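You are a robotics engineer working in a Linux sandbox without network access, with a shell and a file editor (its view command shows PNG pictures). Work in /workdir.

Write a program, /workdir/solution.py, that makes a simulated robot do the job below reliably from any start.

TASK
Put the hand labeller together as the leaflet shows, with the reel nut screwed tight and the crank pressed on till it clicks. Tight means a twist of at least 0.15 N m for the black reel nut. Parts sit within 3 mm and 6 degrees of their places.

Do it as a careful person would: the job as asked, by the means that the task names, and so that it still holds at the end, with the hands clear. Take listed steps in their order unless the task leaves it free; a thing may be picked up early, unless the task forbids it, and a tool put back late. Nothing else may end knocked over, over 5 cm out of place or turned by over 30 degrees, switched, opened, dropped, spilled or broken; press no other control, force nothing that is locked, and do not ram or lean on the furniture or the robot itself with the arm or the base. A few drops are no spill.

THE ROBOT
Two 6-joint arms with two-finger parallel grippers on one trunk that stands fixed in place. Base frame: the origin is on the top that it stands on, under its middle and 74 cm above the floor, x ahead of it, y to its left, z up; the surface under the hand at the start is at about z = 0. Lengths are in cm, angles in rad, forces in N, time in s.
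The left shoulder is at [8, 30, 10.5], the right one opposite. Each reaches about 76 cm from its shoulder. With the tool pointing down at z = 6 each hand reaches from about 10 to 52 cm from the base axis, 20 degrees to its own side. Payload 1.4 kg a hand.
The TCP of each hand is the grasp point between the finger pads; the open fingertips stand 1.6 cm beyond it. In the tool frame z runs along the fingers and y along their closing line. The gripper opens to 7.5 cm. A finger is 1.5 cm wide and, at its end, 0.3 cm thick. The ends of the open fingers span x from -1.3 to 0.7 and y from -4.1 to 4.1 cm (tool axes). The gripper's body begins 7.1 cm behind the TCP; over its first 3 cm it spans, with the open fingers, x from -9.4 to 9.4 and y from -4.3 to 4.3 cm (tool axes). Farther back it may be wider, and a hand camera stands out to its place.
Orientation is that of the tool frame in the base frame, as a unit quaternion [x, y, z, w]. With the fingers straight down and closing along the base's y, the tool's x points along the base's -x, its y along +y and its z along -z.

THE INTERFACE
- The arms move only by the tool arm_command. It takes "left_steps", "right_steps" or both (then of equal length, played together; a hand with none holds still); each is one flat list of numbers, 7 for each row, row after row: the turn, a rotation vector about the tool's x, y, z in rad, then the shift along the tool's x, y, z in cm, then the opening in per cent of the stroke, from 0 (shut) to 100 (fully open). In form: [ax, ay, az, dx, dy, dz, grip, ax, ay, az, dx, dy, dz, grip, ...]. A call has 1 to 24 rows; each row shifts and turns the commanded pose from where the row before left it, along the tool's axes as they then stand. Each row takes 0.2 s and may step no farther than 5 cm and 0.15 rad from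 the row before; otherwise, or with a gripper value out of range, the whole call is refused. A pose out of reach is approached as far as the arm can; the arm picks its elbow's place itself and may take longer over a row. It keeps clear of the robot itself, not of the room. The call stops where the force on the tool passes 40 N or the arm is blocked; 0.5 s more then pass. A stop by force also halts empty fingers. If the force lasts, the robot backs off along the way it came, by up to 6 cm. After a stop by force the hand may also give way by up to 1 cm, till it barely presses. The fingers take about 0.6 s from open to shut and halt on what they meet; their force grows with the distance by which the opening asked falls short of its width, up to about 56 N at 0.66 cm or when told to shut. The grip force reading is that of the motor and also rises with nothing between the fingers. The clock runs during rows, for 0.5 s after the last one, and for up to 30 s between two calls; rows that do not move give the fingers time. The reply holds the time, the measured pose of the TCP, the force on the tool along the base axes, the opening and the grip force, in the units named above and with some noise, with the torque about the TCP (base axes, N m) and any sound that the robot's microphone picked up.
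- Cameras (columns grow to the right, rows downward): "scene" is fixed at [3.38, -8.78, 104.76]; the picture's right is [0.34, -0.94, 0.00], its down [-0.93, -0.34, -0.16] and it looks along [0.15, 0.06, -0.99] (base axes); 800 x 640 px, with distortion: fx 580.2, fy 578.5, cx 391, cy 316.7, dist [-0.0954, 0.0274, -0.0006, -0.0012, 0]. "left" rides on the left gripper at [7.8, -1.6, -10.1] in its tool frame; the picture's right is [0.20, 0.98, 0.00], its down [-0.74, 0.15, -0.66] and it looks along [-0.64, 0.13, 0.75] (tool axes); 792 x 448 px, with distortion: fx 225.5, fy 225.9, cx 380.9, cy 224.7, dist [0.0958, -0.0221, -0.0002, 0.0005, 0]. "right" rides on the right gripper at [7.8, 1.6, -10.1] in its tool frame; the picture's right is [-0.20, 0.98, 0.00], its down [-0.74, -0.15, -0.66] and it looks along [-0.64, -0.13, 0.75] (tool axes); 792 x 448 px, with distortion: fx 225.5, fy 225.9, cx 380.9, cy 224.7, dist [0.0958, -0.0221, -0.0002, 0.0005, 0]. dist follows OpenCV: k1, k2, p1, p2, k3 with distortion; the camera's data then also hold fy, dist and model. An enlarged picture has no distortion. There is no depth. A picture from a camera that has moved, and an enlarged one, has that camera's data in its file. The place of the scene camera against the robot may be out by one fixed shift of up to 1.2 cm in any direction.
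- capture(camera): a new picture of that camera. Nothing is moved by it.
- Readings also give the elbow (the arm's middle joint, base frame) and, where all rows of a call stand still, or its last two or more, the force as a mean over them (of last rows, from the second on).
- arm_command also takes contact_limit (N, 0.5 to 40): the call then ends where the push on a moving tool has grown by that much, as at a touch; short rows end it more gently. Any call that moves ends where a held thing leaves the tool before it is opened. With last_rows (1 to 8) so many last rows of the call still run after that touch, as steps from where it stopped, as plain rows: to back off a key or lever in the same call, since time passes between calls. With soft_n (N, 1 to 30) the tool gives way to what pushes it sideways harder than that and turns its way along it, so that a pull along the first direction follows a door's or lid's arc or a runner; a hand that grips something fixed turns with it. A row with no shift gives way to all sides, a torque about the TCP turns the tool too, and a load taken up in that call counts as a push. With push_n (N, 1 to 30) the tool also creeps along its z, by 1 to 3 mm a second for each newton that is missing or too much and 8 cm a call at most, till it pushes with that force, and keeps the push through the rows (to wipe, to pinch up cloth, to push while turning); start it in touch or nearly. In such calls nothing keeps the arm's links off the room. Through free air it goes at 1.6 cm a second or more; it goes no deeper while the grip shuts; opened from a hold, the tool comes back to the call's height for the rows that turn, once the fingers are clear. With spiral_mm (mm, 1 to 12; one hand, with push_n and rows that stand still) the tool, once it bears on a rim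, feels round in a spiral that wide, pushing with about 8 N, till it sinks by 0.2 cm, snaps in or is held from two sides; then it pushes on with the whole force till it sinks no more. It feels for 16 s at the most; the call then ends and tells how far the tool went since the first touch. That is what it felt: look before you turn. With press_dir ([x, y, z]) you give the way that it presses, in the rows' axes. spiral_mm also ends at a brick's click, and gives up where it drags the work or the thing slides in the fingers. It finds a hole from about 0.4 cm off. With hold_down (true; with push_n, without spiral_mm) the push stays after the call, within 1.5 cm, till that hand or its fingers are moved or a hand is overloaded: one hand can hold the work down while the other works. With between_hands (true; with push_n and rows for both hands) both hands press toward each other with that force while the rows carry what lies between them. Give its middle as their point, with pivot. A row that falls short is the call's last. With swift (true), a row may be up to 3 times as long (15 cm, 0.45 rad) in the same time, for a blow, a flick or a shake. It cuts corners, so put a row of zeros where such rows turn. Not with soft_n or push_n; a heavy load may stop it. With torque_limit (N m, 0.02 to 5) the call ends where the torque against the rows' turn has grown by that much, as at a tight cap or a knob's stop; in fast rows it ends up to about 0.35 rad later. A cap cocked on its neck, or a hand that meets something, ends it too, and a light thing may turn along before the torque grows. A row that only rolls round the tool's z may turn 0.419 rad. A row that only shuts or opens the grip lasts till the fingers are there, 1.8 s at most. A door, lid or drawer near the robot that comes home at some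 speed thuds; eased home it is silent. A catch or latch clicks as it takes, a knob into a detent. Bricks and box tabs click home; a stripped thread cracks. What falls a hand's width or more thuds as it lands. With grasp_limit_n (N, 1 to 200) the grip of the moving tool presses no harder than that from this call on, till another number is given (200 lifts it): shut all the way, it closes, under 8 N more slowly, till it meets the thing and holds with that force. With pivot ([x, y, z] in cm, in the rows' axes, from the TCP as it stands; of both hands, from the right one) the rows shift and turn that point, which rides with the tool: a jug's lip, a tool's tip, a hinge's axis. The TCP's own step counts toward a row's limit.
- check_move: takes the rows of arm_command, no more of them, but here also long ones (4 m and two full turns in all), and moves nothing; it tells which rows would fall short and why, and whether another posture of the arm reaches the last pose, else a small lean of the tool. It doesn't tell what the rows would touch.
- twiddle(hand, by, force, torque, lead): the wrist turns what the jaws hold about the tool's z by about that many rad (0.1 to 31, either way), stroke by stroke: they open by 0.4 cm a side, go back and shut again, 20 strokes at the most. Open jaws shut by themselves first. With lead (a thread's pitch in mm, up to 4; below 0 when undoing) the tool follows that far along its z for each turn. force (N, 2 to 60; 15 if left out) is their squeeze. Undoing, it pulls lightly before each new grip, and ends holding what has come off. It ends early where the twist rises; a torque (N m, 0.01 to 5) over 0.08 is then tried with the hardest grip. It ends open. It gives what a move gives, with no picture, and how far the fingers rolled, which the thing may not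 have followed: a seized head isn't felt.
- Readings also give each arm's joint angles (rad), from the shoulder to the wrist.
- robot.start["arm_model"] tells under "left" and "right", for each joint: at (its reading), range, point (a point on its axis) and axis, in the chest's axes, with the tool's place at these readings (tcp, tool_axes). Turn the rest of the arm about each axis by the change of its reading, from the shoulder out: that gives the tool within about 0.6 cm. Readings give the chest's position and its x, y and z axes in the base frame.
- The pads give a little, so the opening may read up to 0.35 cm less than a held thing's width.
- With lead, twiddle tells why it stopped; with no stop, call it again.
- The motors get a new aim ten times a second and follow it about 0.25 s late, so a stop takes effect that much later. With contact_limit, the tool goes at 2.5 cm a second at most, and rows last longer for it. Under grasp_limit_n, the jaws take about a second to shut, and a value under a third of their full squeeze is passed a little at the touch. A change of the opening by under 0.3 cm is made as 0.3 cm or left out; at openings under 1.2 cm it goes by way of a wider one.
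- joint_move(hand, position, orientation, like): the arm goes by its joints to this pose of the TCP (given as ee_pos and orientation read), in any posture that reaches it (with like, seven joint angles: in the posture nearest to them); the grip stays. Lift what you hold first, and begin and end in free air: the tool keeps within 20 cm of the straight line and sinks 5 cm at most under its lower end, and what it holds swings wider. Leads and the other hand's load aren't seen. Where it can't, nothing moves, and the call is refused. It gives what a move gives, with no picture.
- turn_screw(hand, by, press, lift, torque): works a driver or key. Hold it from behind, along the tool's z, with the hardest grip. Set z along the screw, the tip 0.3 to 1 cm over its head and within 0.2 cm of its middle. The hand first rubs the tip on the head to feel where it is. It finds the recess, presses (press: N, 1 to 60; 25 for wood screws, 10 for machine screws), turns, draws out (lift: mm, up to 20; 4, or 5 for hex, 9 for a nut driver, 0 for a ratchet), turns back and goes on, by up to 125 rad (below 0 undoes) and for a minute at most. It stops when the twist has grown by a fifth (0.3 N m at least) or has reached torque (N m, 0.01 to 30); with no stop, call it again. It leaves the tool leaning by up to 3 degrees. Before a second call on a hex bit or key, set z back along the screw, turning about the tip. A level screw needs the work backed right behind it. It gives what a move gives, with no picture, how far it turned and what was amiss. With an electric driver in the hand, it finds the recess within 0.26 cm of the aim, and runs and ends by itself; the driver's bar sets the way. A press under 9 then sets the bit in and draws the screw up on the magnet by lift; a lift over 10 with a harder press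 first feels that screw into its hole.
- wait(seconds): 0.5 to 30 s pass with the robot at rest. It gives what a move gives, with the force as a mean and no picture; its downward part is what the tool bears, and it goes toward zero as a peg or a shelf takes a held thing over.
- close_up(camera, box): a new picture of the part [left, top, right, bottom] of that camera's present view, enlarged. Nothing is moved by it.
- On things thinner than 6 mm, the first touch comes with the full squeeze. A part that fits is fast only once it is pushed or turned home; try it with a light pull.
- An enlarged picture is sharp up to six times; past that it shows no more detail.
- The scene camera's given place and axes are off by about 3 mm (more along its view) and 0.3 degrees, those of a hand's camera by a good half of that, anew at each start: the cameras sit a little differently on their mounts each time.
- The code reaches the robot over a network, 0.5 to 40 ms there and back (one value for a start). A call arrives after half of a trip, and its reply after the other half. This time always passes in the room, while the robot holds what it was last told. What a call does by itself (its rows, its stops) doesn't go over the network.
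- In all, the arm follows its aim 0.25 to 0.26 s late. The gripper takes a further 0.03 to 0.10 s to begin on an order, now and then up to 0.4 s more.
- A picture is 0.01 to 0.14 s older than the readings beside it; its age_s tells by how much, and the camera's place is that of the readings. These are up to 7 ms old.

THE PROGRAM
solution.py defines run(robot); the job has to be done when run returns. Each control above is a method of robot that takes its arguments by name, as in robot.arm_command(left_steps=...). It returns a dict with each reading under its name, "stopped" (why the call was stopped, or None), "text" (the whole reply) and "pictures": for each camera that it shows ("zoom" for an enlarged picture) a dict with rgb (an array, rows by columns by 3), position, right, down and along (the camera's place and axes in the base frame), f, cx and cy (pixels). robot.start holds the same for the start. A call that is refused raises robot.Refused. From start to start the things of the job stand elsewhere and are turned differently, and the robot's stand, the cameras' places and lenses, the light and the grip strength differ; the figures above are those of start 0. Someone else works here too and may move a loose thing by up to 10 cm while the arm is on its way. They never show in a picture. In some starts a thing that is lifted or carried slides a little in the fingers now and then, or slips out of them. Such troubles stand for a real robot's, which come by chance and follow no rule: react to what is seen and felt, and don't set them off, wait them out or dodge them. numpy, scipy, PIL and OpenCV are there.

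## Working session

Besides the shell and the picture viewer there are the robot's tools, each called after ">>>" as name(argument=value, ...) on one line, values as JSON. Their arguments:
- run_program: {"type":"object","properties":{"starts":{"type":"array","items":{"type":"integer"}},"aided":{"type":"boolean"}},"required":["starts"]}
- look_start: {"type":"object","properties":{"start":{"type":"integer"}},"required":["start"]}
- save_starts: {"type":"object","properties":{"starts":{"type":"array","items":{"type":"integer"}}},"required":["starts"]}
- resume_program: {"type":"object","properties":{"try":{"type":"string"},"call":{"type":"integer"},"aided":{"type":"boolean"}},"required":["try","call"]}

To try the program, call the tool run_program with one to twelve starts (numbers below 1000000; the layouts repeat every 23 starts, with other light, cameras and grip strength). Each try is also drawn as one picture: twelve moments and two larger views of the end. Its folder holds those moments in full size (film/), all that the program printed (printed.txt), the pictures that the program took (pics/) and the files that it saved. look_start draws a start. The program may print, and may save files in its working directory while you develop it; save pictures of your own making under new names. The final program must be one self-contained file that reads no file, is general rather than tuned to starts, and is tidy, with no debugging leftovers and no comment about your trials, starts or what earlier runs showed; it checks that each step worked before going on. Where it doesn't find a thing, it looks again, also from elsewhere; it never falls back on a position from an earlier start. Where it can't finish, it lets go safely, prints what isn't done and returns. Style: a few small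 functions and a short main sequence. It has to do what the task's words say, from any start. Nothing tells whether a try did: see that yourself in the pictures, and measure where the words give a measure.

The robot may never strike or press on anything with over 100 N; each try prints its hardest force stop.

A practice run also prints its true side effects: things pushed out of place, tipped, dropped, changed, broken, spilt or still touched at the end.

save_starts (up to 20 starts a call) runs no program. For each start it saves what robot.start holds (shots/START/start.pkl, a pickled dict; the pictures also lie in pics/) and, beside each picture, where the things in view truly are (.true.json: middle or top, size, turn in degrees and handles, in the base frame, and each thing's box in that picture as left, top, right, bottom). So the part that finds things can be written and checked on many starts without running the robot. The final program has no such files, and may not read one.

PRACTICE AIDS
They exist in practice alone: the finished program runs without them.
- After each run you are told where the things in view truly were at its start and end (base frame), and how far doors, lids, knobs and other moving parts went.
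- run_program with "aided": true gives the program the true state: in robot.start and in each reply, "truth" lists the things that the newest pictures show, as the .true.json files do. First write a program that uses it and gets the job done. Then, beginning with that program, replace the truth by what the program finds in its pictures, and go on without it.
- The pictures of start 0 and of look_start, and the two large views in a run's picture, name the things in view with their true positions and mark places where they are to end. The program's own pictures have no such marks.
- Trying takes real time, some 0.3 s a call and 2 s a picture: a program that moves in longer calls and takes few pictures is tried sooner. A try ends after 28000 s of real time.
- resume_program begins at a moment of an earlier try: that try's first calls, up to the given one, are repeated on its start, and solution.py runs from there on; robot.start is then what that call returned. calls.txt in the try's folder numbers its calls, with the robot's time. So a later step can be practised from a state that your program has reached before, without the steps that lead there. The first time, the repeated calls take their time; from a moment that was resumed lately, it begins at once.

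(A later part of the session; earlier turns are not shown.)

```bash
cd /workdir/dev && cat dbg.py build.py core.py ed.py summ.py surv.py show.py main_dev.txt; cat /tmp/l.sh
```

```text
import pickle,glob,sys,time,os
np.set_printoptions(precision=3,suppress=True,linewidth=200)
def overlay(view,items,gain=1.3,spacing=0.12,scale=1):
    im=np.clip(view.image*gain,0,255).astype(np.uint8).copy()
    if scale!=1: im=cv2.resize(im,None,fx=scale,fy=scale,interpolation=cv2.INTER_CUBIC)
    cols=[(255,0,255),(255,255,0),(0,255,255),(255,0,0)]
    for k,(shape,at) in enumerate(items):
        pts,_,_=contour(view,shape,at,spacing)
        for u in view.project(place(at,pts)):
            u=(u+0.5)*scale-0.5
            cv2.circle(im,(int(round(u[0]*16)),int(round(u[1]*16))),8,cols[k%4],-1,cv2.LINE_AA,4)
    return im
def save(ims,out='/workdir/pics/s.png',cols=2,scale=1.0):
    sys.path.insert(0,'/workdir/dev'); import sheet; sheet.sheet(ims,out,cols,scale)
def ld(f): return pickle.load(open(f,'rb'))
def readpose(r,h): return pose(r[h+'_ee_pos'],Rotation.from_quat(r[h+'_orientation']).as_rotvec())
def fmt(p): return f"{p[:3,3].round(2)} {np.degrees(turn_of(p)).round(1)}"
def truth_of(s):
    import json
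    d={}
    for f in sorted(glob.glob(f'/workdir/runs/007_start{s}/p*.pkl'))[:7]:
        for t in ld(f)['truth']: d[(t['name'],tuple(t['centre']))]=t
    for cam in ('scene','left','right'):
        for t in json.load(open(f'/workdir/shots/{s}/pics/000_{cam}.true.json'))['things']: d[(t['name'],tuple(t['centre']))]=t
    return list(d.values())
class _Log: f=None; n=0; calls=0; t=0; truth={}; keep=True; t0=time.time(); last=None
def note(*a):
    line=f'[{_Log.calls} t{_Log.t:.0f} r{time.time()-_Log.t0:.0f}] '+' '.join(str(x) for x in a)
    if _Log.f: _Log.f.write(line+'\n'); _Log.f.flush()
    else: print(line)
def picture(tag,views,items):
    if not _Log.f: return
    os.makedirs('dbg',exist_ok=True)
    for k,v in enumerate(views):
        cv2.imwrite(f'dbg/{_Log.calls:04d}_{tag}{k}.jpg',overlay(v,items,1.15,0.2)[...,::-1],[1,85])
class Spy:
    def __init__(s,robot):
        s.robot=robot; s.start=robot.start; s.Refused=robot.Refused; _Log.f=open('log.txt','w'); s.raw=open('raw.txt','w'); s.eat(robot.start); _Log.t0=time.time()
    def eat(s,r):
        _Log.t=r.get('t',_Log.t)
        tr=r.get('truth')
        if tr:
            tr=tr['things'] if isinstance(tr,dict) else tr
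            _Log.last=tr
            for t in tr: _Log.truth[t['name']]=t
    def __getattr__(s,name):
        def call(**k):
            r=getattr(s.robot,name)(**k); _Log.calls+=1; s.eat(r)
            o={a:(b if not a.endswith('_steps') else (len(b)//7,np.reshape(b,(-1,7))[:,:6].sum(0).round(2).tolist(),round(b[-1]))) for a,b in k.items()}
            h='left' if 'left_steps' in k or k.get('hand')=='left' else 'right'
            extra=[l for l in r['text'].split('\n') if not l.startswith(('left_','right_','t:','chest'))] if name!='close_up' else ''
            s.raw.write(f"{_Log.calls} {name} {o} "+(f"-> {r.get(h+'_ee_pos')} F{r.get(h+'_force')} T{r.get(h+'_wrist_torque')} w{r.get(h+'_width')} g{r.get(h+'_grasp_force')} {r['stopped']} {extra}" if name!='close_up' else '')+'\n'); s.raw.flush()
            return r
        return call
def true_near(kind,p):
    c=[t for t in (_Log.last or []) if t['name'].split()[-1]==kind.name.split()[-1]]
    if not c: return ''
    t=min(c,key=lambda t:norm(np.array(t['centre'])-p)); return f"err{(p-t['centre']).round(2)} tilt {t['tilt']}"
def checkpoint(bench,tag=''):
    th=lambda t:(t.kind.name,t.at)
    st=dict(furniture=[(s.points,s.weight) for s in bench.furniture],camera=bench.camera,board=bench.board,base=bench.base,cov=bench.cov,loose=[th(t) for t in bench.loose],fitted=[th(t) for t in bench.fitted],
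        arms=[dict(errors=a.model.errors,held=a.held and th(a.held),**{k:getattr(a,k) for k in ('mount','given_mount','slack','opening','hold','first_hold','motors','width','held_width')}) for a in bench.arms],calls=_Log.calls)
    os.makedirs('ck',exist_ok=True); pickle.dump(st,open(f'ck/{_Log.calls:04d}_{tag}.pkl'.replace(' ','_'),'wb'))
    if not os.path.exists('ck/start.pk'): pickle.dump(bench.robot.start,open('ck/start.pk','wb'))
def restore(robot,run,call):
    d=glob.glob(f'/workdir/runs/{run}*')[0]; st=ld(glob.glob(f'{d}/ck/{call:04d}_*')[0]); robot.start=ld(d+'/ck/start.pk')
    kinds={s.kind.name:s.kind for s in JOB}; th=lambda t:Thing(kinds[t[0]],t[1])
    bench=Bench(robot); _Log.calls=st['calls']
    for k in ('camera','board','base','cov'): setattr(bench,k,st[k])
    bench.furniture=[Solid(*s) for s in st['furniture']] if 'furniture' in st else BOARD+SURROUNDINGS+moved(LEAFLET,pose((0,27.3,0)))
    robot.check_move=lambda **k:{'text':''}
    bench.loose=[th(t) for t in st['loose']]; bench.fitted=[th(t) for t in st['fitted']]
    for a,s in zip(bench.arms,st['arms']):
        a.model=Kinematics(a.hand,s.pop('errors')); h=s.pop('held'); a.held=h and th(h)
        for k,v in s.items(): setattr(a,k,v)
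    return bench
def run_picture(run,call):
    import json
    from PIL import Image
    d=glob.glob(f'/workdir/runs/{run}*')[0]; ns=[int(l.split()[0]) for l in open(d+'/raw.txt') if ' close_up ' in l[:16]]
    f=sorted(glob.glob(d+'/pics/*_zoom.json'),key=lambda f:int(f.split('/')[-1].split('_')[0]))[ns.index(call)]
    p=json.load(open(f)); p['rgb']=np.array(Image.open(f[:-4]+'png').convert('RGB')); return p
def run_view(arm,run,call):
    p=run_picture(run,call); arm.motors=joints_for(arm.hand,camera_pose(p)@inv(arm.given_mount))[0]
    v=View(p,arm.tool@arm.mount,[(finger_shape(arm.width),arm.tool,0.12)]); v.tool=arm.tool; return v
def last_bench(run,before=1e9):
    class R: start=None
    d=glob.glob(f'/workdir/runs/{run}*')[0]
    return restore(R(),run,max(n for n in (int(f.split('/')[-1][:4]) for f in glob.glob(d+'/ck/*.pkl')) if n<=before))
def words(r): return [l for l in r['text'].split('\n') if not l.startswith(('left_','right_','t:','chest'))]
DO=[]; OFFSET=np.zeros(3)
TUMBLE=0; DROP=0; _dropped={}
def maybe_drop(arm,way):
    if not DROP or not arm.held or _dropped.get(arm.held.kind.name,0)>=DROP: return
    _dropped[arm.held.kind.name]=_dropped.get(arm.held.kind.name,0)+1
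    rng=np.random.default_rng(); s=rng.uniform(0.1,0.95); mid=way[1]+s*(way[-2]-way[1]); arm.follow([way[1],mid])
    if TUMBLE:
        up=raised(arm,mid,15); arm.follow([up]); mid=np.clip(up+TUMBLE*rng.uniform(-1,1,6)*(0,0,0,1,1,0)-(0,0,0,.3*TUMBLE,0,0),LOWEST+.1,HIGHEST-.1); arm.follow([mid]); way=[mid,mid+(0.3,0,0,0,0,0),0]
    name=arm.held.kind.name; note('DROP',name,arm.tool[:3,3].round(1)); arm.held=None; arm.opening=min(arm.width+2.5,STROKE)
    arm.follow([mid+0.15*(way[-2]-mid)+1e-3]); raise Trouble(f'dropped the {name}')
import glob,sys,re
fs=sorted(glob.glob('/workdir/dev/[a-z]_*.py')+glob.glob('/workdir/dev/[a-z][0-9]_*.py'),key=lambda f:f.split('/')[-1].split('_')[0])
src=''.join(open(f).read() for f in fs)
if sys.argv[1]=='dev': src+='\n\n'+open('/workdir/dev/dbg.py').read()+''.join(a+'\n' for a in sys.argv[2:])
else: src=''.join(l for l in src.splitlines(True) if not l.rstrip().endswith('# DEV'))
open('/workdir/solution.py','w').write(src); compile(src,'solution.py','exec'); print(len(src.splitlines()),'lines')
import glob as _g
for _f in sorted(_g.glob('/workdir/dev/[a-z]_*.py')+_g.glob('/workdir/dev/[a-z][0-9]_*.py'),key=lambda f:f.split('/')[-1].split('_')[0])+['/workdir/dev/dbg.py']: exec(compile(open(_f).read(),_f.split('/')[-1],'exec'))
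import sys
def sub(f,a,b,n=1):
    s=open('/workdir/dev/'+f).read()
    assert s.count(a)>=1,(f,a[:60],'missing')
    assert n!=1 or s.count(a)==1,(f,a[:60],s.count(a))
    open('/workdir/dev/'+f,'w').write(s.replace(a,b))
def func(f,name,new):
    """replace a top-level def (or method when name has leading spaces)"""
    import re
    s=open('/workdir/dev/'+f).read(); ind=len(name)-len(name.lstrip())
    m=re.search(r'^'+' '*ind+r'(def|class) '+name.strip()+r'\b',s,re.M); assert m,(f,name)
    e=re.search(r'\n+(?=^ {0,%d}\S)'%ind,s[m.end():],re.M)
    end=m.end()+e.start() if e else len(s.rstrip('\n'))
    new=new.strip('\n')
    if new: s=s[:m.start()]+new+s[end:]
    else: s=s[:m.start()].rstrip('\n')+s[end:]
    open('/workdir/dev/'+f,'w').write(s)
import glob,re,sys
for d in sorted(glob.glob(f'/workdir/runs/{sys.argv[1]}*')):
    out=[]; 
    for l in open(d+'/log.txt'):
        c=l[1:].split()[0]
        m=re.search(r'plan (?:\w+ )?(\w+) cost (\S+) (\w)\w+ lean (\d+) grip (\S+) (\w+)',l)
        if m: out.append(f"\n  {c} {m[1]} {m[2]}{m[3]} l{m[4]}{' HALT' if m[6]=='HALT' else ''}")
        elif ' down ' in l:
            out.append('d' if 'True' in l else 'D')
        elif ' eased ' in l: out.append('e')
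        elif ' load ' in l:
            m=re.search(r'plain (\S+) free (\S+)',l); out.append('.' if float(m[1])>float(m[2])-.06 else 'F')
        elif ' on pin ' in l: out.append(re.search(r' (0\.\d\d) ',l)[1][1:])
        elif 'TROUBLE' in l: out.append(f' [{c} '+l.split('TROUBLE')[1].strip()[:50]+']')
        elif 'OTHER REST' in l: out.append('<rest>')
        elif ' DROP ' in l: out.append('<DROP>')
        elif ' stroke ' in l: out.append('s' if 'None' in l else 'S')
        elif ' press ' in l: out.append('P')
        elif ' gone ' in l: out.append('<gone>')
    s=''.join(out); s=re.sub(r'(\.\d\ds)+',lambda m:f' {len(m[0])//4}s',s)
    print(d.split('/')[-1],l.split(']')[0],s.replace('\n  ',' | ') if len(sys.argv)<3 else s)
import glob,re,sys,numpy as np,collections
rows=collections.defaultdict(list); junk=collections.defaultdict(list)
for d in sorted(glob.glob(f'/workdir/runs/{sys.argv[1]}*')):
    s=d.split('start')[-1]
    for l in open(d+'/log.txt'):
        m=re.search(r'spot (.*?) \[.*score (\S+) merit (\S+) rating (\S+) tilt (\d+)(?: err\[(.*?)\] tilt (\d+))?',l)
        if m:
            e=np.array(m[6].split(),float) if m[6] else np.full(3,9.); t,tt=int(m[5]),int(m[7] or 0); k=m[1].split()[-1]
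            if k in('roller','roll','nest','plate'): t,tt=min(t,180-t),min(tt,180-tt)
            if np.hypot(*e[:2])<1.5: rows[k].append(f"{m[4][1:]}"+('' if abs(t-tt)<22 else f'!{s}:t{t}/{tt}'))
            else: junk[k].append(f"{m[4][1:]}({s})")
        if re.search(r'search .* None|TROUBLE',l): print(s,l.strip()[:100])
        m=re.search(r'\] plate (\S+)',l)
        if m: rows['holder'].append(m[1][1:])
for k in rows: print(k,' '.join(rows[k]),'\n     junk',' '.join(sorted(junk[k],reverse=True)[:8]))
import sys,glob,cv2
sys.path.insert(0,'/workdir/dev'); import sheet
run=glob.glob(f'/workdir/runs/{sys.argv[1]}*')[0]; fs=[]
for p in sys.argv[2:]:
    if p.startswith('x'): continue
    fs+=sorted(glob.glob(f'{run}/dbg/*{p}*'))
sc=[float(a[1:]) for a in sys.argv[2:] if a.startswith('x')] or [.6]
ims=[]
for f in fs:
    im=cv2.imread(f)[...,::-1].copy(); cv2.putText(im,f.split('/')[-1],(5,25),0,.8,(255,255,0),2); ims.append(im)
sheet.sheet(ims,'/workdir/pics/s.png',3 if sc[0]<.7 else 2,sc[0]); print(len(ims))
exec(open('/workdir/dev/core.py').read())
def run(robot):
    robot=Spy(robot)
    bench=Bench(robot)
    for arm in bench.arms: park(bench,arm)
    board=bench.find_board(); bench.find_base(); bench.board=board
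    calibrate(bench)
    survey(bench,ROLLER)
    for step in JOB[:7]+JOB[8:10]:
        while True:
            thing,arm,grasp,goal=plan(bench,[t for t in bench.loose if t.kind is step.kind],step,[])
            take(bench,arm,thing,grasp)
            if goal.step: insert(bench,arm,goal); break
            set_aside(bench,arm,goal)
    for arm in bench.arms: park(bench,arm)
#!/bin/bash
# l.sh RUN from to [exclude]
awk -v a=$2 -v b=$3 '{n=substr($1,2)+0} n>=a && n<=b' /workdir/runs/$1/log.txt | grep -v "${4:-travel\|mount}" | sed 's/stopped in row \([0-9]*\).*tool got/STOP\1/; s/  */ /g; s/\[ /[/g; s/ \]/]/g; s/-0\. /0 /g; s/0\. /0 /g; s/ r[0-9]*\]/]/' | cut -c1-${5:-190}
```

```bash
cd /workdir && python3 dev/build.py dev "DROP=1" && ls runs | tail -8
```

```text
1892 lines
028_start33
028_start34
029_start10
029_start11
029_start7
029_start8
030_start2
030_start3
```

>>> run_program(starts=[2,3,5,7], aided=true)

```text
start 2: the program ran to its end; ended at 1353 s after 1216 calls; force stops 0; side effects: none; picture: runs/031_start2/film.png
truly, at the start (base frame, cm): labeller base middle [33.0, -2.0, 4.3], turned -90.0 degrees; grey reel hub middle [38.6, 25.9, 2.1], turned -172.0 degrees; ampoule label roll middle [47.0, -0.8, 1.9], turned -79.0 degrees; red reel cover middle [24.4, 20.2, 1.5], turned -164.0 degrees; white guide roller middle [20.1, 2.5, 2.2], turned -68.0 degrees; white guide roller middle [11.7, -15.9, 1.4], turned -165.0 degrees; steel peel plate middle [46.0, -8.0, 2.5], turned -90.0 degrees; blue take-up spool middle [48.6, -31.6, 2.3], turned 80.0 degrees; black drive drum middle [48.1, -16.5, 2.8], turned -91.0 degrees; orange ampoule nest middle [25.7, -23.6, 1.6], turned 125.0 degrees; black reel nut middle [49.8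, 12.5, 1.5], turned 106.0 degrees; crank middle [40.5, -31.2, 1.8], turned -155.0 degrees; labeller work board middle [35.0, -2.0, 1.0], turned -90.0 degrees; labeller leaflet middle [62.5, -2.0, 13.3], turned -90.0 degrees
truly, at the end (base frame, cm): labeller base middle [33.0, -2.0, 4.3], turned -90.0 degrees; grey reel hub middle [34.3, 5.8, 3.6], turned 145.0 degrees; ampoule label roll middle [34.3, 5.9, 3.7], turned -79.0 degrees; red reel cover middle [34.2, 5.9, 5.6], turned 166.0 degrees; white guide roller middle [31.2, -2.4, 3.7], turned -109.0 degrees; white guide roller middle [27.8, 1.6, 3.7], turned -134.0 degrees; steel peel plate middle [29.0, -5.5, 4.0], turned 90.0 degrees; blue take-up spool middle [37.2, -2.0, 3.8], turned -115.0 degrees; black drive drum middle [36.0, -8.8, 4.3], turned 94.0 degrees; orange ampoule nest middle [28.9, -11.2, 3.1], turned -89.0 degrees; black reel nut middle [34.2, 5.8, 6.9], turned 2.0 degrees; crank middle [36.0, -10.5, 7.1], turned -88.0 degrees
Trouble: dropped the white roller
Trouble: dropped the orange nest
Trouble: dropped the peel plate
Trouble: there is no clear way for the arm
Trouble: dropped the grey hub
Trouble: dropped the label roll
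Trouble: the label roll slipped out of the fingers
Trouble: dropped the red cover
Trouble: dropped the black nut
Trouble: dropped the blue spool
Trouble: the blue spool isn't where it was
Trouble: the blue spool can't be taken where it lies
Trouble: dropped the black drum
Trouble: dropped the crank

start 3: the program ran to its end; ended at 631 s after 423 calls; force stops 0; side effects: none; picture: runs/031_start3/film.png
truly, at the start (base frame, cm): labeller base middle [33.0, -2.0, 4.3], turned -90.0 degrees; grey reel hub middle [30.9, 28.1, 2.1], turned 110.0 degrees; ampoule label roll middle [45.8, 8.5, 1.9], turned -10.0 degrees; red reel cover middle [12.1, 15.1, 0.7], turned -124.0 degrees; white guide roller middle [22.0, 6.0, 2.2], turned -73.0 degrees; white guide roller middle [15.3, -12.3, 1.4], turned -51.0 degrees; steel peel plate middle [46.0, -8.0, 2.5], turned -90.0 degrees; blue take-up spool middle [32.4, -20.6, 2.3], turned -66.0 degrees; black drive drum middle [48.4, -23.6, 2.8], turned -68.0 degrees; orange ampoule nest middle [9.2, -14.0, 0.8], turned -17.0 degrees; black reel nut middle [32.5, 17.9, 1.5], turned -116.0 degrees; crank middle [31.4, -32.5, 1.8], turned -102.0 degrees; labeller work board middle [35.0, -2.0, 1.0], turned -90.0 degrees; labeller leaflet middle [61.9, 3.1, 13.3], turned -88.0 degrees
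truly, at the end (base frame, cm): labeller base middle [33.0, -2.0, 4.3], turned -90.0 degrees; grey reel hub middle [30.9, 28.1, 2.1], turned 110.0 degrees; ampoule label roll middle [45.8, 8.5, 1.9], turned -10.0 degrees; red reel cover middle [12.1, 15.1, 0.7], turned -124.0 degrees; white guide roller middle [31.2, -2.4, 3.7], turned -88.0 degrees; white guide roller middle [27.8, 1.6, 3.7], turned 111.0 degrees; steel peel plate middle [41.4, -5.5, 1.8], turned -90.0 degrees; blue take-up spool middle [32.4, -20.6, 2.3], turned -66.0 degrees; black drive drum middle [48.4, -23.6, 2.8], turned -68.0 degrees; orange ampoule nest middle [28.9, -11.2, 3.1], turned -90.0 degrees; black reel nut middle [32.5, 17.9, 1.5], turned -116.0 degrees; crank middle [31.4, -32.5, 1.8], turned -102.0 degrees
Trouble: dropped the white roller
Trouble: dropped the orange nest
Trouble: dropped the peel plate
Trouble: the peel plate can't be taken where it lies
Trouble: the peel plate isn't where it was
Trouble: the peel plate can't be taken where it lies
Trouble: the peel plate can't be taken where it lies
Trouble: the peel plate isn't where it was
Trouble: the peel plate isn't where it was
Trouble: the peel plate can't be taken where it lies
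Trouble: the peel plate isn't where it was
Trouble: the peel plate isn't where it was
Not done: fit the peel plate; fit the grey hub; fit the label roll; fit the red cover; fit the black nut; screw the nut tight; fit the blue spool; fit the black drum; fit the crank; press the crank on; turn the crank as the leaflet shows

start 5: the program ran to its end; ended at 343 s after 239 calls; force stops 0; side effects: none; picture: runs/031_start5/film.png
truly, at the start (base frame, cm): labeller base middle [33.0, 8.0, 4.3], turned -90.0 degrees; grey reel hub middle [44.9, 38.4, 2.1], turned -105.0 degrees; ampoule label roll middle [34.5, 26.5, 1.9], turned -90.0 degrees; red reel cover middle [21.8, 30.5, 1.5], turned 27.0 degrees; white guide roller middle [28.4, 41.9, 1.4], turned 164.0 degrees; white guide roller middle [8.2, -10.8, 1.4], turned -139.0 degrees; steel peel plate middle [46.0, 2.0, 2.5], turned -90.0 degrees; blue take-up spool middle [36.7, -24.1, 2.3], turned 116.0 degrees; black drive drum middle [46.0, -9.0, 2.8], turned 158.0 degrees; orange ampoule nest middle [27.3, -20.7, 1.6], turned 108.0 degrees; black reel nut middle [46.8, 16.0, 1.5], turned -28.0 degrees; crank middle [51.0, -19.7, 1.5], turned 46.0 degrees; labeller work board middle [35.0, 8.0, 1.0], turned -90.0 degrees; labeller leaflet middle [61.6, 8.5, 13.3], turned -89.0 degrees
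truly, at the end (base frame, cm): labeller base middle [33.0, 8.0, 4.3], turned -90.0 degrees; grey reel hub middle [44.9, 38.4, 2.1], turned -105.0 degrees; ampoule label roll middle [34.5, 26.5, 1.9], turned -90.0 degrees; red reel cover middle [21.8, 30.5, 1.5], turned 27.0 degrees; white guide roller middle [37.5, 24.1, 1.7], turned -51.0 degrees; white guide roller middle [31.2, 7.6, 3.7], turned 145.0 degrees; steel peel plate middle [46.0, 2.0, 2.5], turned -90.0 degrees; blue take-up spool middle [36.7, -24.1, 2.3], turned 116.0 degrees; black drive drum middle [46.0, -9.0, 2.8], turned 158.0 degrees; orange ampoule nest middle [27.3, -20.7, 1.6], turned 108.0 degrees; black reel nut middle [46.8, 16.0, 1.5], turned -28.0 degrees; crank middle [51.0, -19.7, 1.5], turned 46.0 degrees
Trouble: dropped the white roller
Trouble: the white roller can't be taken where it lies
Trouble: the white roller can't be taken where it lies
Trouble: the white roller can't be taken where it lies
Trouble: the white roller can't be taken where it lies
Trouble: the white roller can't be taken where it lies
Trouble: the white roller can't be taken where it lies
Trouble: the white roller can't be taken where it lies
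Trouble: the white roller can't be taken where it lies
Trouble: the white roller can't be taken where it lies
Trouble: the white roller can't be taken where it lies
Not done: fit the white roller; fit the orange nest; fit the peel plate; fit the grey hub; fit the label roll; fit the red cover; fit the black nut; screw the nut tight; fit the blue spool; fit the black drum; fit the crank; press the crank on; turn the crank as the leaflet shows

start 7: the program ran to its end; ended at 1622 s after 927 calls; force stops 0; side effects: none; picture: runs/031_start7/film.png
truly, at the start (base frame, cm): labeller base middle [28.0, 8.0, 4.3], turned -90.0 degrees; grey reel hub middle [44.4, 38.3, 2.1], turned 142.0 degrees; ampoule label roll middle [29.5, 26.5, 1.9], turned -90.0 degrees; red reel cover middle [20.7, 38.6, 1.5], turned -166.0 degrees; white guide roller middle [11.3, -0.3, 1.4], turned -114.0 degrees; white guide roller middle [8.3, -9.4, 1.4], turned -138.0 degrees; steel peel plate middle [41.0, 2.0, 2.5], turned -90.0 degrees; blue take-up spool middle [26.8, -13.0, 2.3], turned 74.0 degrees; black drive drum middle [39.4, -3.9, 2.8], turned -96.0 degrees; orange ampoule nest middle [18.0, -15.2, 1.6], turned -3.0 degrees; black reel nut middle [43.1, 10.2, 1.5], turned -161.0 degrees; crank middle [33.6, -18.1, 1.8], turned 96.0 degrees; labeller work board middle [30.0, 8.0, 1.0], turned -90.0 degrees; labeller leaflet middle [57.5, 8.0, 13.3], turned -90.0 degrees
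truly, at the end (base frame, cm): labeller base middle [28.0, 8.0, 4.3], turned -90.0 degrees; grey reel hub middle [44.4, 38.3, 2.1], turned 142.0 degrees; ampoule label roll middle [29.5, 26.5, 1.9], turned -90.0 degrees; red reel cover middle [20.7, 38.6, 1.5], turned -166.0 degrees; white guide roller middle [22.8, 11.6, 3.7], turned -114.0 degrees; white guide roller middle [26.2, 7.6, 3.7], turned -155.0 degrees; steel peel plate middle [29.8, 35.9, 1.0], turned -135.0 degrees; blue take-up spool middle [26.8, -13.0, 2.3], turned 74.0 degrees; black drive drum middle [39.4, -3.9, 2.8], turned -96.0 degrees; orange ampoule nest middle [23.9, -1.2, 3.1], turned -90.0 degrees; black reel nut middle [43.1, 10.2, 1.5], turned -161.0 degrees; crank middle [33.6, -18.1, 1.8], turned 96.0 degrees
Trouble: dropped the white roller
Trouble: dropped the orange nest
Trouble: dropped the peel plate
Trouble: the peel plate can't be taken where it lies
Trouble: the peel plate isn't between the fingers as it should be
Trouble: the peel plate isn't between the fingers as it should be
Trouble: the peel plate isn't between the fingers as it should be
Trouble: the peel plate isn't where it was
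Trouble: the peel plate can't be taken where it lies
Trouble: the peel plate isn't where it was
Trouble: the peel plate can't be taken where it lies
Trouble: the peel plate isn't to be found
Not done: fit the peel plate; fit the grey hub; fit the label roll; fit the red cover; fit the black nut; screw the nut tight; fit the blue spool; fit the black drum; fit the crank; press the crank on; turn the crank as the leaflet shows
```

```bash
cd /workdir && python3 dev/summ.py 031; grep -n "DROP" runs/031_start*/log.txt; /tmp/l.sh 031_start5 95 140 | head -60
```

```text
031_start2 [1215 t1349 r1367  | 56 roller 1.1r l10.<DROP> [72 dropped the white roller] | 82 roller 1.2r l10...DeD.84 | 110 roller 1.3r l10...D.83 | 170 nest 7.9r l0 HALT.<DROP> [181 dropped the orange nest] | 190 nest 1.5r l0...D.80 | 218 plate 2.2r l20.<DROP> [235 dropped the peel plate] | 319 plate 36.0r l82 HALT..D | 346 plate 8.1r l59 | 425 plate 22.7r l94 HALT | 439 plate 8.2r l59 [439 there is no clear way for the arm] | 449 plate 10.2r l52.F.D.75 | 479 hub 1.2l l10.<DROP> [492 dropped the grey hub] | 501 hub 1.2l l10...d.72 | 529 roll 2.2l l20.<DROP> [541 dropped the label roll] | 550 roll 1.9l l20. [560 the label roll slipped out of the fingers] | 569 roll 1.9l l20...dd.dD.78 | 604 cover 2.4l l10.<DROP> [617 dropped the red cover] | 626 cover 2.4l l10...d.70 | 651 nut 4.3l l0.<DROP> [663 dropped the black nut] | 675 nut 3.6l l0.F.D.64.65 13s.63S.62S.63S.63S | 847 spool 1.5r l20.<DROP> [864 dropped the blue spool] | 927 spool 1.9r l20 [937 the blue spool isn't where it was] | 990 spool 55.4r l94 HALT<rest> [993 the blue spool can't be taken where it lies]<rest> | 1007 spool 2.1r l20...D.81 | 1035 drum 2.4r l20.<DROP> [1047 dropped the black drum] | 1056 drum 2.4r l20...DeD.82 | 1086 crank 7.9r l52F<DROP>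 [1101 dropped the crank] | 1152 crank 11.2l l52FF.D.64.57.68PP.46.50.59
031_start3 [421 t625 r626  | 51 roller 1.1r l10.<DROP> [63 dropped the white roller] | 74 roller 1.1r l10...D.86 | 97 roller 5.2r l52...dDeD.82 | 126 nest 3.6r l10F<DROP> [138 dropped the orange nest] | 147 nest 1.2r l0...D.79 | 167 plate 2.0r l20.<DROP> [180 dropped the peel plate] [197 the peel plate can't be taken where it lies]<rest> | 208 plate 7.6l l30<rest> | 211 plate 1.8r l10<rest> | 215 plate 9.9r l59<rest> | 217 plate 3.2r l20 [219 the peel plate isn't where it was] [236 the peel plate can't be taken where it lies] [248 the peel plate can't be taken where it lies]<rest> | 261 plate 5.9l l30<rest> | 265 plate 2.2l l20<rest> [267 the peel plate isn't where it was]<rest> | 290 plate 7.5l l30<rest> | 293 plate 3.9r l10 [301 the peel plate isn't where it was] [318 the peel plate can't be taken where it lies]<rest> | 330 plate 7.6l l30<rest> | 333 plate 4.0r l38<rest> | 387 plate 19.5r l94 HALT<rest> [390 the peel plate isn't where it was]<rest> | 412 plate 8.0l l38 [417 the peel plate isn't where it was]
031_start5 [237 t337 r293  | 57 roller 1.2l l0.<DROP> [68 dropped the white roller] | 81 roller 1.3r l10...D.85 [115 the white roller can't be taken where it lies] [128 the white roller can't be taken where it lies] [141 the white roller can't be taken where it lies] [155 the white roller can't be taken where it lies] [168 the white roller can't be taken where it lies] [181 the white roller can't be taken where it lies] [193 the white roller can't be taken where it lies] [206 the white roller can't be taken where it lies] [219 the white roller can't be taken where it lies] [233 the white roller can't be taken where it lies]
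031_start7 [926 t1617 r1764  | 51 roller 1.1l l0.<DROP> [65 dropped the white roller] | 76 roller 1.1r l10...D.84 | 102 roller 1.1l l0.F.D.83 | 126 nest 1.6r l0F<DROP> [140 dropped the orange nest] | 149 nest 1.5r l0...D.80 | 169 plate 1.6r l20.<DROP> [181 dropped the peel plate] [198 the peel plate can't be taken where it lies]<rest> | 246 plate 19.7l l110 HALT..d | 263 plate 8.3l l52 [271 the peel plate isn't between the fingers as it sho] | 299 plate 28.6l l94 HALTF.D | 317 plate 8.3l l52 | 323 plate 20.2l l94 HALT [335 the peel plate isn't between the fingers as it sho] | 352 plate 19.9l l82 HALT [361 the peel plate isn't between the fingers as it sho]<rest><rest> | 473 plate 1.9r l0 [477 the peel plate isn't where it was] [586 the peel plate can't be taken where it lies]<rest> | 599 plate 5.6l l10<rest> | 602 plate 3.7r l0 [611 the peel plate isn't where it was] [709 the peel plate can't be taken where it lies]<rest> [922 the peel plate isn't to be found]
runs/031_start2/log.txt:71:[71 t126 r125] DROP white roller [27.5 -0.7 13.2]
runs/031_start2/log.txt:118:[180 t206 r207] DROP orange nest [ 16.6 -13.6  10.2]
runs/031_start2/log.txt:148:[234 t270 r266] DROP peel plate [46.  -5.9 13.9]
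runs/031_start2/log.txt:213:[491 t448 r455] DROP grey hub [38.2 18.4 11. ]
runs/031_start2/log.txt:243:[540 t501 r508] DROP label roll [45.5 -0.  10.6]
runs/031_start2/log.txt:292:[616 t585 r586] DROP red cover [28.6 15.8 11.9]
runs/031_start2/log.txt:322:[662 t636 r635] DROP black nut [44.9  8.9 10.7]
runs/031_start2/log.txt:393:[863 t961 r997] DROP blue spool [ 46.8 -20.1  10.2]
runs/031_start2/log.txt:506:[1046 t1146 r1170] DROP black drum [ 46.5 -15.2  10.3]
runs/031_start2/log.txt:538:[1100 t1205 r1227] DROP crank [ 35.4 -14.3   9.4]
runs/031_start3/log.txt:68:[62 t86 r80] DROP white roller [25.1 -5.2 11.5]
runs/031_start3/log.txt:116:[137 t169 r167] DROP orange nest [ 13.2 -11.4  10.6]
runs/031_start3/log.txt:146:[179 t222 r217] DROP peel plate [42.7 -5.9 13.8]
runs/031_start5/log.txt:73:[67 t81 r86] DROP white roller [34.8 16.8 13.4]
runs/031_start7/log.txt:66:[64 t85 r79] DROP white roller [18.6  2.3 10.2]
runs/031_start7/log.txt:113:[139 t181 r169] DROP orange nest [21.8 -5.1 10.8]
runs/031_start7/log.txt:143:[180 t231 r220] DROP peel plate [35.1  3.8 13.4]
[96 t109] gripped 1.7 34.7 [0 0 0 -0.07 0.05 -0.06]
[98 t111] load plain 0.66 free 0.69 seen 64 w 1.7 plain [0 0 0 0.1 0 0.07] free [0 0 0 0.13 0.01 0.04] err[0.06 0.22 0.06] tilt 0
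[101 t115] load plain 0.76 free 0.76 seen 50 w 1.7 plain [0 0.01 0 0.11 0.01 0.07] free [0 0 0 0.13 0.01 0.04] err[0.11 0.11 -0.01] tilt 0
[101 t115] sight right score 0.71 seen 877 reach 2.2 chi 1 [-0.03 0.04 0.02] [0.1 0 -0.1]
[105 t118] load plain 0.76 free 0.77 seen 54 w 1.7 plain [0 0 0 0.11 0.01 0.07] free [0 0 0 0.13 0.01 0.04] err[0.11 0.03 0.] tilt 1
[105 t118] sight right score 0.71 seen 835 reach 0.5 chi 0 [0.04 0.01 0.01] [0.1 0 -0.]
[112 t125] down 8 False [0 0 0 -0.05 0.02 0.01] [3.3, 4.8, 4.2]
[115 t128] on pin white roller 0.85 [0 0 0 -0.07 0.04 0.1] err[0.01 0.11 0.1] tilt 0
[115 t128] TROUBLE the white roller can't be taken where it lies
[122 t137] base [33.06 8.05 1.12] [0.6 -0.3 -90.1] 0.59
[128 t149] measure white roller flat 0.76 free 0.77 seen 43 [36.46 23.37 1.74] free-flat [0.01 0.01 0 -0.01 0 0.02] err[0.05 0.16 0.05] tilt 90
[128 t149] measure white roller flat 0.76 free 0.76 seen 43 [36.46 23.37 1.74] free-flat [0 0 0 -0.01 -0.01 0.03] err[0.05 0.16 0.05] tilt 90
[128 t149] TROUBLE the white roller can't be taken where it lies
[135 t160] base [33.07 8.05 1.12] [0.6 -0.3 -90.1] 0.59
```

```bash
cd /workdir && python3 dev/build.py dev
```

```text
1891 lines
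```

>>> run_program(starts=[12,13,14,15,16,17], aided=false)

```text
start 12: the program ran to its end; ended at 780 s after 601 calls; force stops 0; side effects: none; picture: runs/032_start12/film.png
truly, at the start (base frame, cm): labeller base middle [33.0, -2.0, 4.3], turned -90.0 degrees; grey reel hub middle [47.8, 26.8, 2.1], turned 29.0 degrees; ampoule label roll middle [36.0, 17.9, 1.9], turned 41.0 degrees; red reel cover middle [17.2, 5.2, 1.2], turned 123.0 degrees; white guide roller middle [8.0, 15.1, 1.4], turned -167.0 degrees; white guide roller middle [26.7, -24.6, 2.2], turned -127.0 degrees; steel peel plate middle [46.0, -8.0, 2.5], turned -90.0 degrees; blue take-up spool middle [41.1, -30.2, 2.3], turned 167.0 degrees; black drive drum middle [45.8, -19.0, 2.8], turned -5.0 degrees; orange ampoule nest middle [13.9, -16.1, 0.8], turned 17.0 degrees; black reel nut middle [47.3, 3.5, 1.5], turned -160.0 degrees; crank middle [31.9, -32.6, 1.8], turned -62.0 degrees; labeller work board middle [35.0, -2.0, 1.0], turned -90.0 degrees; labeller leaflet middle [62.0, -5.0, 13.3], turned -91.0 degrees
truly, at the end (base frame, cm): labeller base middle [33.0, -2.0, 4.3], turned -90.0 degrees; grey reel hub middle [34.2, 5.8, 3.6], turned -13.0 degrees; ampoule label roll middle [34.3, 5.8, 3.7], turned 70.0 degrees; red reel cover middle [34.2, 5.8, 5.6], turned 168.0 degrees; white guide roller middle [27.8, 1.6, 3.7], turned -180.0 degrees; white guide roller middle [31.2, -2.4, 3.7], turned -125.0 degrees; steel peel plate middle [29.0, -5.6, 4.0], turned -90.0 degrees; blue take-up spool middle [37.2, -2.0, 3.8], turned -148.0 degrees; black drive drum middle [36.0, -8.8, 4.3], turned -68.0 degrees; orange ampoule nest middle [28.9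, -11.1, 3.1], turned -89.0 degrees; black reel nut middle [34.2, 5.8, 6.9], turned -15.0 degrees; crank middle [36.0, -10.6, 7.1], turned -90.0 degrees
Trouble: the white roller isn't where it was

start 13: the program ran to its end; ended at 940 s after 829 calls; force stops 0; side effects: none; picture: runs/032_start13/film.png
truly, at the start (base frame, cm): labeller base middle [33.0, -7.0, 4.3], turned -90.0 degrees; grey reel hub middle [48.3, 23.3, 2.1], turned 34.0 degrees; ampoule label roll middle [34.5, 11.5, 1.9], turned -90.0 degrees; red reel cover middle [26.1, 26.8, 1.4], turned 172.0 degrees; white guide roller middle [9.9, 6.8, 1.4], turned 21.0 degrees; white guide roller middle [20.7, -27.4, 2.2], turned -123.0 degrees; steel peel plate middle [46.0, -13.0, 2.5], turned -90.0 degrees; blue take-up spool middle [50.7, -41.2, 2.0], turned 44.0 degrees; black drive drum middle [45.2, -20.3, 2.8], turned 26.0 degrees; orange ampoule nest middle [27.7, -35.9, 1.6], turned 89.0 degrees; black reel nut middle [47.8, 6.4, 1.5], turned -49.0 degrees; crank middle [32.3, -26.7, 1.8], turned 170.0 degrees; labeller work board middle [35.0, -7.0, 1.0], turned -90.0 degrees; labeller leaflet middle [62.4, -7.4, 13.3], turned -91.0 degrees; red tape gun middle [24.9, 68.5, 2.9], turned 0.0 degrees
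truly, at the end (base frame, cm): labeller base middle [33.0, -7.0, 4.3], turned -90.0 degrees; grey reel hub middle [34.2, 0.8, 3.6], turned -6.0 degrees; ampoule label roll middle [34.2, 0.9, 3.7], turned -105.0 degrees; red reel cover middle [34.2, 0.8, 5.6], turned 111.0 degrees; white guide roller middle [31.2, -7.4, 3.7], turned -18.0 degrees; white guide roller middle [27.8, -3.4, 3.7], turned -42.0 degrees; steel peel plate middle [29.0, -10.5, 4.0], turned -90.0 degrees; blue take-up spool middle [37.2, -7.0, 3.8], turned 107.0 degrees; black drive drum middle [36.0, -13.7, 4.3], turned -173.0 degrees; orange ampoule nest middle [28.9, -16.2, 3.1], turned -90.0 degrees; black reel nut middle [34.2, 0.8, 6.9], turned -86.0 degrees; crank middle [36.0, -15.5, 7.1], turned -90.0 degrees

start 14: the program ran to its end; ended at 830 s after 627 calls; force stops 0; side effects: none; picture: runs/032_start14/film.png
truly, at the start (base frame, cm): labeller base middle [32.6, -12.7, 4.3], turned -89.0 degrees; grey reel hub middle [47.8, 15.6, 2.1], turned 4.0 degrees; ampoule label roll middle [42.0, 5.7, 1.9], turned -158.0 degrees; red reel cover middle [17.3, 17.2, 1.3], turned 136.0 degrees; white guide roller middle [12.3, -2.6, 1.4], turned -36.0 degrees; white guide roller middle [11.8, -8.8, 1.4], turned -23.0 degrees; steel peel plate middle [45.7, -18.5, 2.5], turned -89.0 degrees; blue take-up spool middle [47.5, -40.8, 2.3], turned 38.0 degrees; black drive drum middle [46.8, -25.4, 2.8], turned -71.0 degrees; orange ampoule nest middle [23.4, -36.6, 1.6], turned -156.0 degrees; black reel nut middle [49.2, 5.1, 1.5], turned -97.0 degrees; crank middle [32.1, -44.9, 1.8], turned 1.0 degrees; labeller work board middle [34.6, -12.7, 1.0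], turned -89.0 degrees; labeller leaflet middle [62.5, -12.0, 13.3], turned -90.0 degrees; red tape gun middle [24.9, 63.5, 2.9], turned 0.0 degrees
truly, at the end (base frame, cm): labeller base middle [32.6, -12.7, 4.3], turned -89.0 degrees; grey reel hub middle [33.7, -4.9, 3.6], turned -42.0 degrees; ampoule label roll middle [33.6, -4.9, 3.7], turned 176.0 degrees; red reel cover middle [33.6, -4.9, 5.6], turned 107.0 degrees; white guide roller middle [30.8, -13.2, 3.7], turned -79.0 degrees; white guide roller middle [27.3, -9.2, 3.7], turned -52.0 degrees; steel peel plate middle [28.7, -16.4, 4.0], turned 91.0 degrees; blue take-up spool middle [36.8, -12.6, 3.8], turned 84.0 degrees; black drive drum middle [35.7, -19.5, 4.3], turned -156.0 degrees; orange ampoule nest middle [28.7, -22.0, 3.1], turned -88.0 degrees; black reel nut middle [33.6, -4.9, 6.9], turned 48.0 degrees; crank middle [35.8, -21.2, 7.1], turned -89.0 degrees
Trouble: the red cover can't be taken where it lies

start 15: the program ran to its end; ended at 714 s after 509 calls; force stops 0; side effects: none; picture: runs/032_start15/film.png
truly, at the start (base frame, cm): labeller base middle [33.0, 8.0, 4.3], turned -90.0 degrees; grey reel hub middle [45.9, 34.7, 2.1], turned -66.0 degrees; ampoule label roll middle [34.5, 26.5, 1.9], turned -90.0 degrees; red reel cover middle [21.7, 34.5, 1.5], turned -21.0 degrees; white guide roller middle [12.3, 2.4, 1.4], turned 108.0 degrees; white guide roller middle [10.4, -18.7, 1.4], turned -105.0 degrees; steel peel plate middle [46.0, 2.0, 2.5], turned -90.0 degrees; blue take-up spool middle [48.9, -19.6, 2.3], turned -126.0 degrees; black drive drum middle [48.5, -10.2, 2.8], turned -7.0 degrees; orange ampoule nest middle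 [13.8, -9.4, 0.8], turned 157.0 degrees; black reel nut middle [45.3, 22.6, 1.5], turned 31.0 degrees; crank middle [31.3, -14.5, 1.8], turned 50.0 degrees; labeller work board middle [35.0, 8.0, 1.0], turned -90.0 degrees; labeller leaflet middle [62.5, 8.0, 13.3], turned -90.0 degrees
truly, at the end (base frame, cm): labeller base middle [33.0, 8.0, 4.3], turned -90.0 degrees; grey reel hub middle [34.2, 15.8, 3.6], turned -101.0 degrees; ampoule label roll middle [34.3, 15.8, 3.7], turned -101.0 degrees; red reel cover middle [34.2, 15.8, 5.6], turned -94.0 degrees; white guide roller middle [31.2, 7.6, 3.7], turned -176.0 degrees; white guide roller middle [27.8, 11.6, 3.7], turned 60.0 degrees; steel peel plate middle [29.0, 4.4, 4.0], turned -90.0 degrees; blue take-up spool middle [37.2, 8.0, 3.8], turned -94.0 degrees; black drive drum middle [36.0, 1.2, 4.3], turned 144.0 degrees; orange ampoule nest middle [28.9, -1.2, 3.1], turned -90.0 degrees; black reel nut middle [34.2, 15.8, 6.9], turned -2.0 degrees; crank middle [36.0, -0.6, 7.1], turned -90.0 degrees
Trouble: the orange nest isn't where it was

start 16: the program ran to its end; ended at 1040 s after 901 calls; force stops 0; side effects: none; picture: runs/032_start16/film.png
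truly, at the start (base frame, cm): labeller base middle [28.0, -2.0, 4.3], turned -90.0 degrees; grey reel hub middle [44.5, 28.7, 2.1], turned 64.0 degrees; ampoule label roll middle [41.3, 7.8, 1.9], turned -178.0 degrees; red reel cover middle [25.5, 29.4, 1.5], turned 20.0 degrees; white guide roller middle [13.6, 15.7, 0.9], turned 87.0 degrees; white guide roller middle [10.5, 2.5, 1.4], turned -61.0 degrees; steel peel plate middle [41.0, -8.0, 2.5], turned -90.0 degrees; blue take-up spool middle [45.6, -34.6, 2.1], turned -71.0 degrees; black drive drum middle [42.0, -16.5, 2.8], turned -115.0 degrees; orange ampoule nest middle [16.8, -4.5, 1.6], turned 111.0 degrees; black reel nut middle [31.3, 17.9, 1.5], turned 47.0 degrees; crank middle [27.3, -35.7, 1.5], turned -160.0 degrees; labeller work board middle [30.0, -2.0, 1.0], turned -90.0 degrees; labeller leaflet middle [56.8, 0.0, 13.3], turned -90.0 degrees
truly, at the end (base frame, cm): labeller base middle [28.0, -2.0, 4.3], turned -90.0 degrees; grey reel hub middle [29.2, 5.8, 3.6], turned 18.0 degrees; ampoule label roll middle [29.3, 5.8, 3.7], turned 168.0 degrees; red reel cover middle [29.2, 5.8, 5.6], turned -31.0 degrees; white guide roller middle [22.8, 1.6, 3.7], turned -105.0 degrees; white guide roller middle [26.2, -2.4, 3.7], turned -101.0 degrees; steel peel plate middle [24.0, -5.6, 4.0], turned -90.0 degrees; blue take-up spool middle [32.2, -2.0, 3.8], turned -26.0 degrees; black drive drum middle [31.0, -8.8, 4.3], turned 158.0 degrees; orange ampoule nest middle [23.9, -11.2, 3.1], turned -91.0 degrees; black reel nut middle [29.2, 5.8, 6.9], turned -91.0 degrees; crank middle [31.0, -10.5, 7.1], turned -91.0 degrees
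Trouble: the base isn't to be seen
Trouble: the base isn't to be seen
Trouble: the white roller isn't where it was
Trouble: the label roll isn't where it was
Trouble: the red cover isn't where it was

start 17: the program ran to its end; ended at 843 s after 679 calls; force stops 0; side effects: none; picture: runs/032_start17/film.png
truly, at the start (base frame, cm): labeller base middle [33.0, 8.0, 4.3], turned -90.0 degrees; grey reel hub middle [48.3, 37.2, 2.1], turned 176.0 degrees; ampoule label roll middle [34.5, 26.5, 1.9], turned -90.0 degrees; red reel cover middle [14.5, 6.2, 0.7], turned -51.0 degrees; white guide roller middle [13.3, 29.5, 1.4], turned -113.0 degrees; white guide roller middle [17.3, -2.8, 1.4], turned 53.0 degrees; steel peel plate middle [46.0, 2.0, 2.5], turned -90.0 degrees; blue take-up spool middle [47.5, -17.1, 2.3], turned -114.0 degrees; black drive drum middle [48.4, 20.3, 2.8], turned 114.0 degrees; orange ampoule nest middle [29.2, -20.3, 1.6], turned -145.0 degrees; black reel nut middle [46.7, 28.9, 1.5], turned 34.0 degrees; crank middle [37.7, -16.0, 1.8], turned 112.0 degrees; labeller work board middle [35.0, 8.0, 1.0], turned -90.0 degrees; labeller leaflet middle [62.5, 8.0, 13.3], turned -90.0 degrees
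truly, at the end (base frame, cm): labeller base middle [33.0, 8.0, 4.3], turned -90.0 degrees; grey reel hub middle [34.2, 15.8, 3.6], turned 134.0 degrees; ampoule label roll middle [34.1, 15.8, 3.7], turned -106.0 degrees; red reel cover middle [34.2, 15.8, 5.6], turned -7.0 degrees; white guide roller middle [27.9, 11.6, 3.7], turned -86.0 degrees; white guide roller middle [31.3, 7.6, 3.7], turned 114.0 degrees; steel peel plate middle [29.0, 4.4, 4.0], turned -90.0 degrees; blue take-up spool middle [37.2, 8.0, 3.8], turned -89.0 degrees; black drive drum middle [36.0, 1.2, 4.3], turned -130.0 degrees; orange ampoule nest middle [28.9, -1.2, 3.1], turned -90.0 degrees; black reel nut middle [34.2, 15.8, 6.9], turned -56.0 degrees; crank middle [36.0, -0.5, 7.1], turned -90.0 degrees
Trouble: the orange nest isn't where it was
Trouble: the peel plate doesn't go on
```

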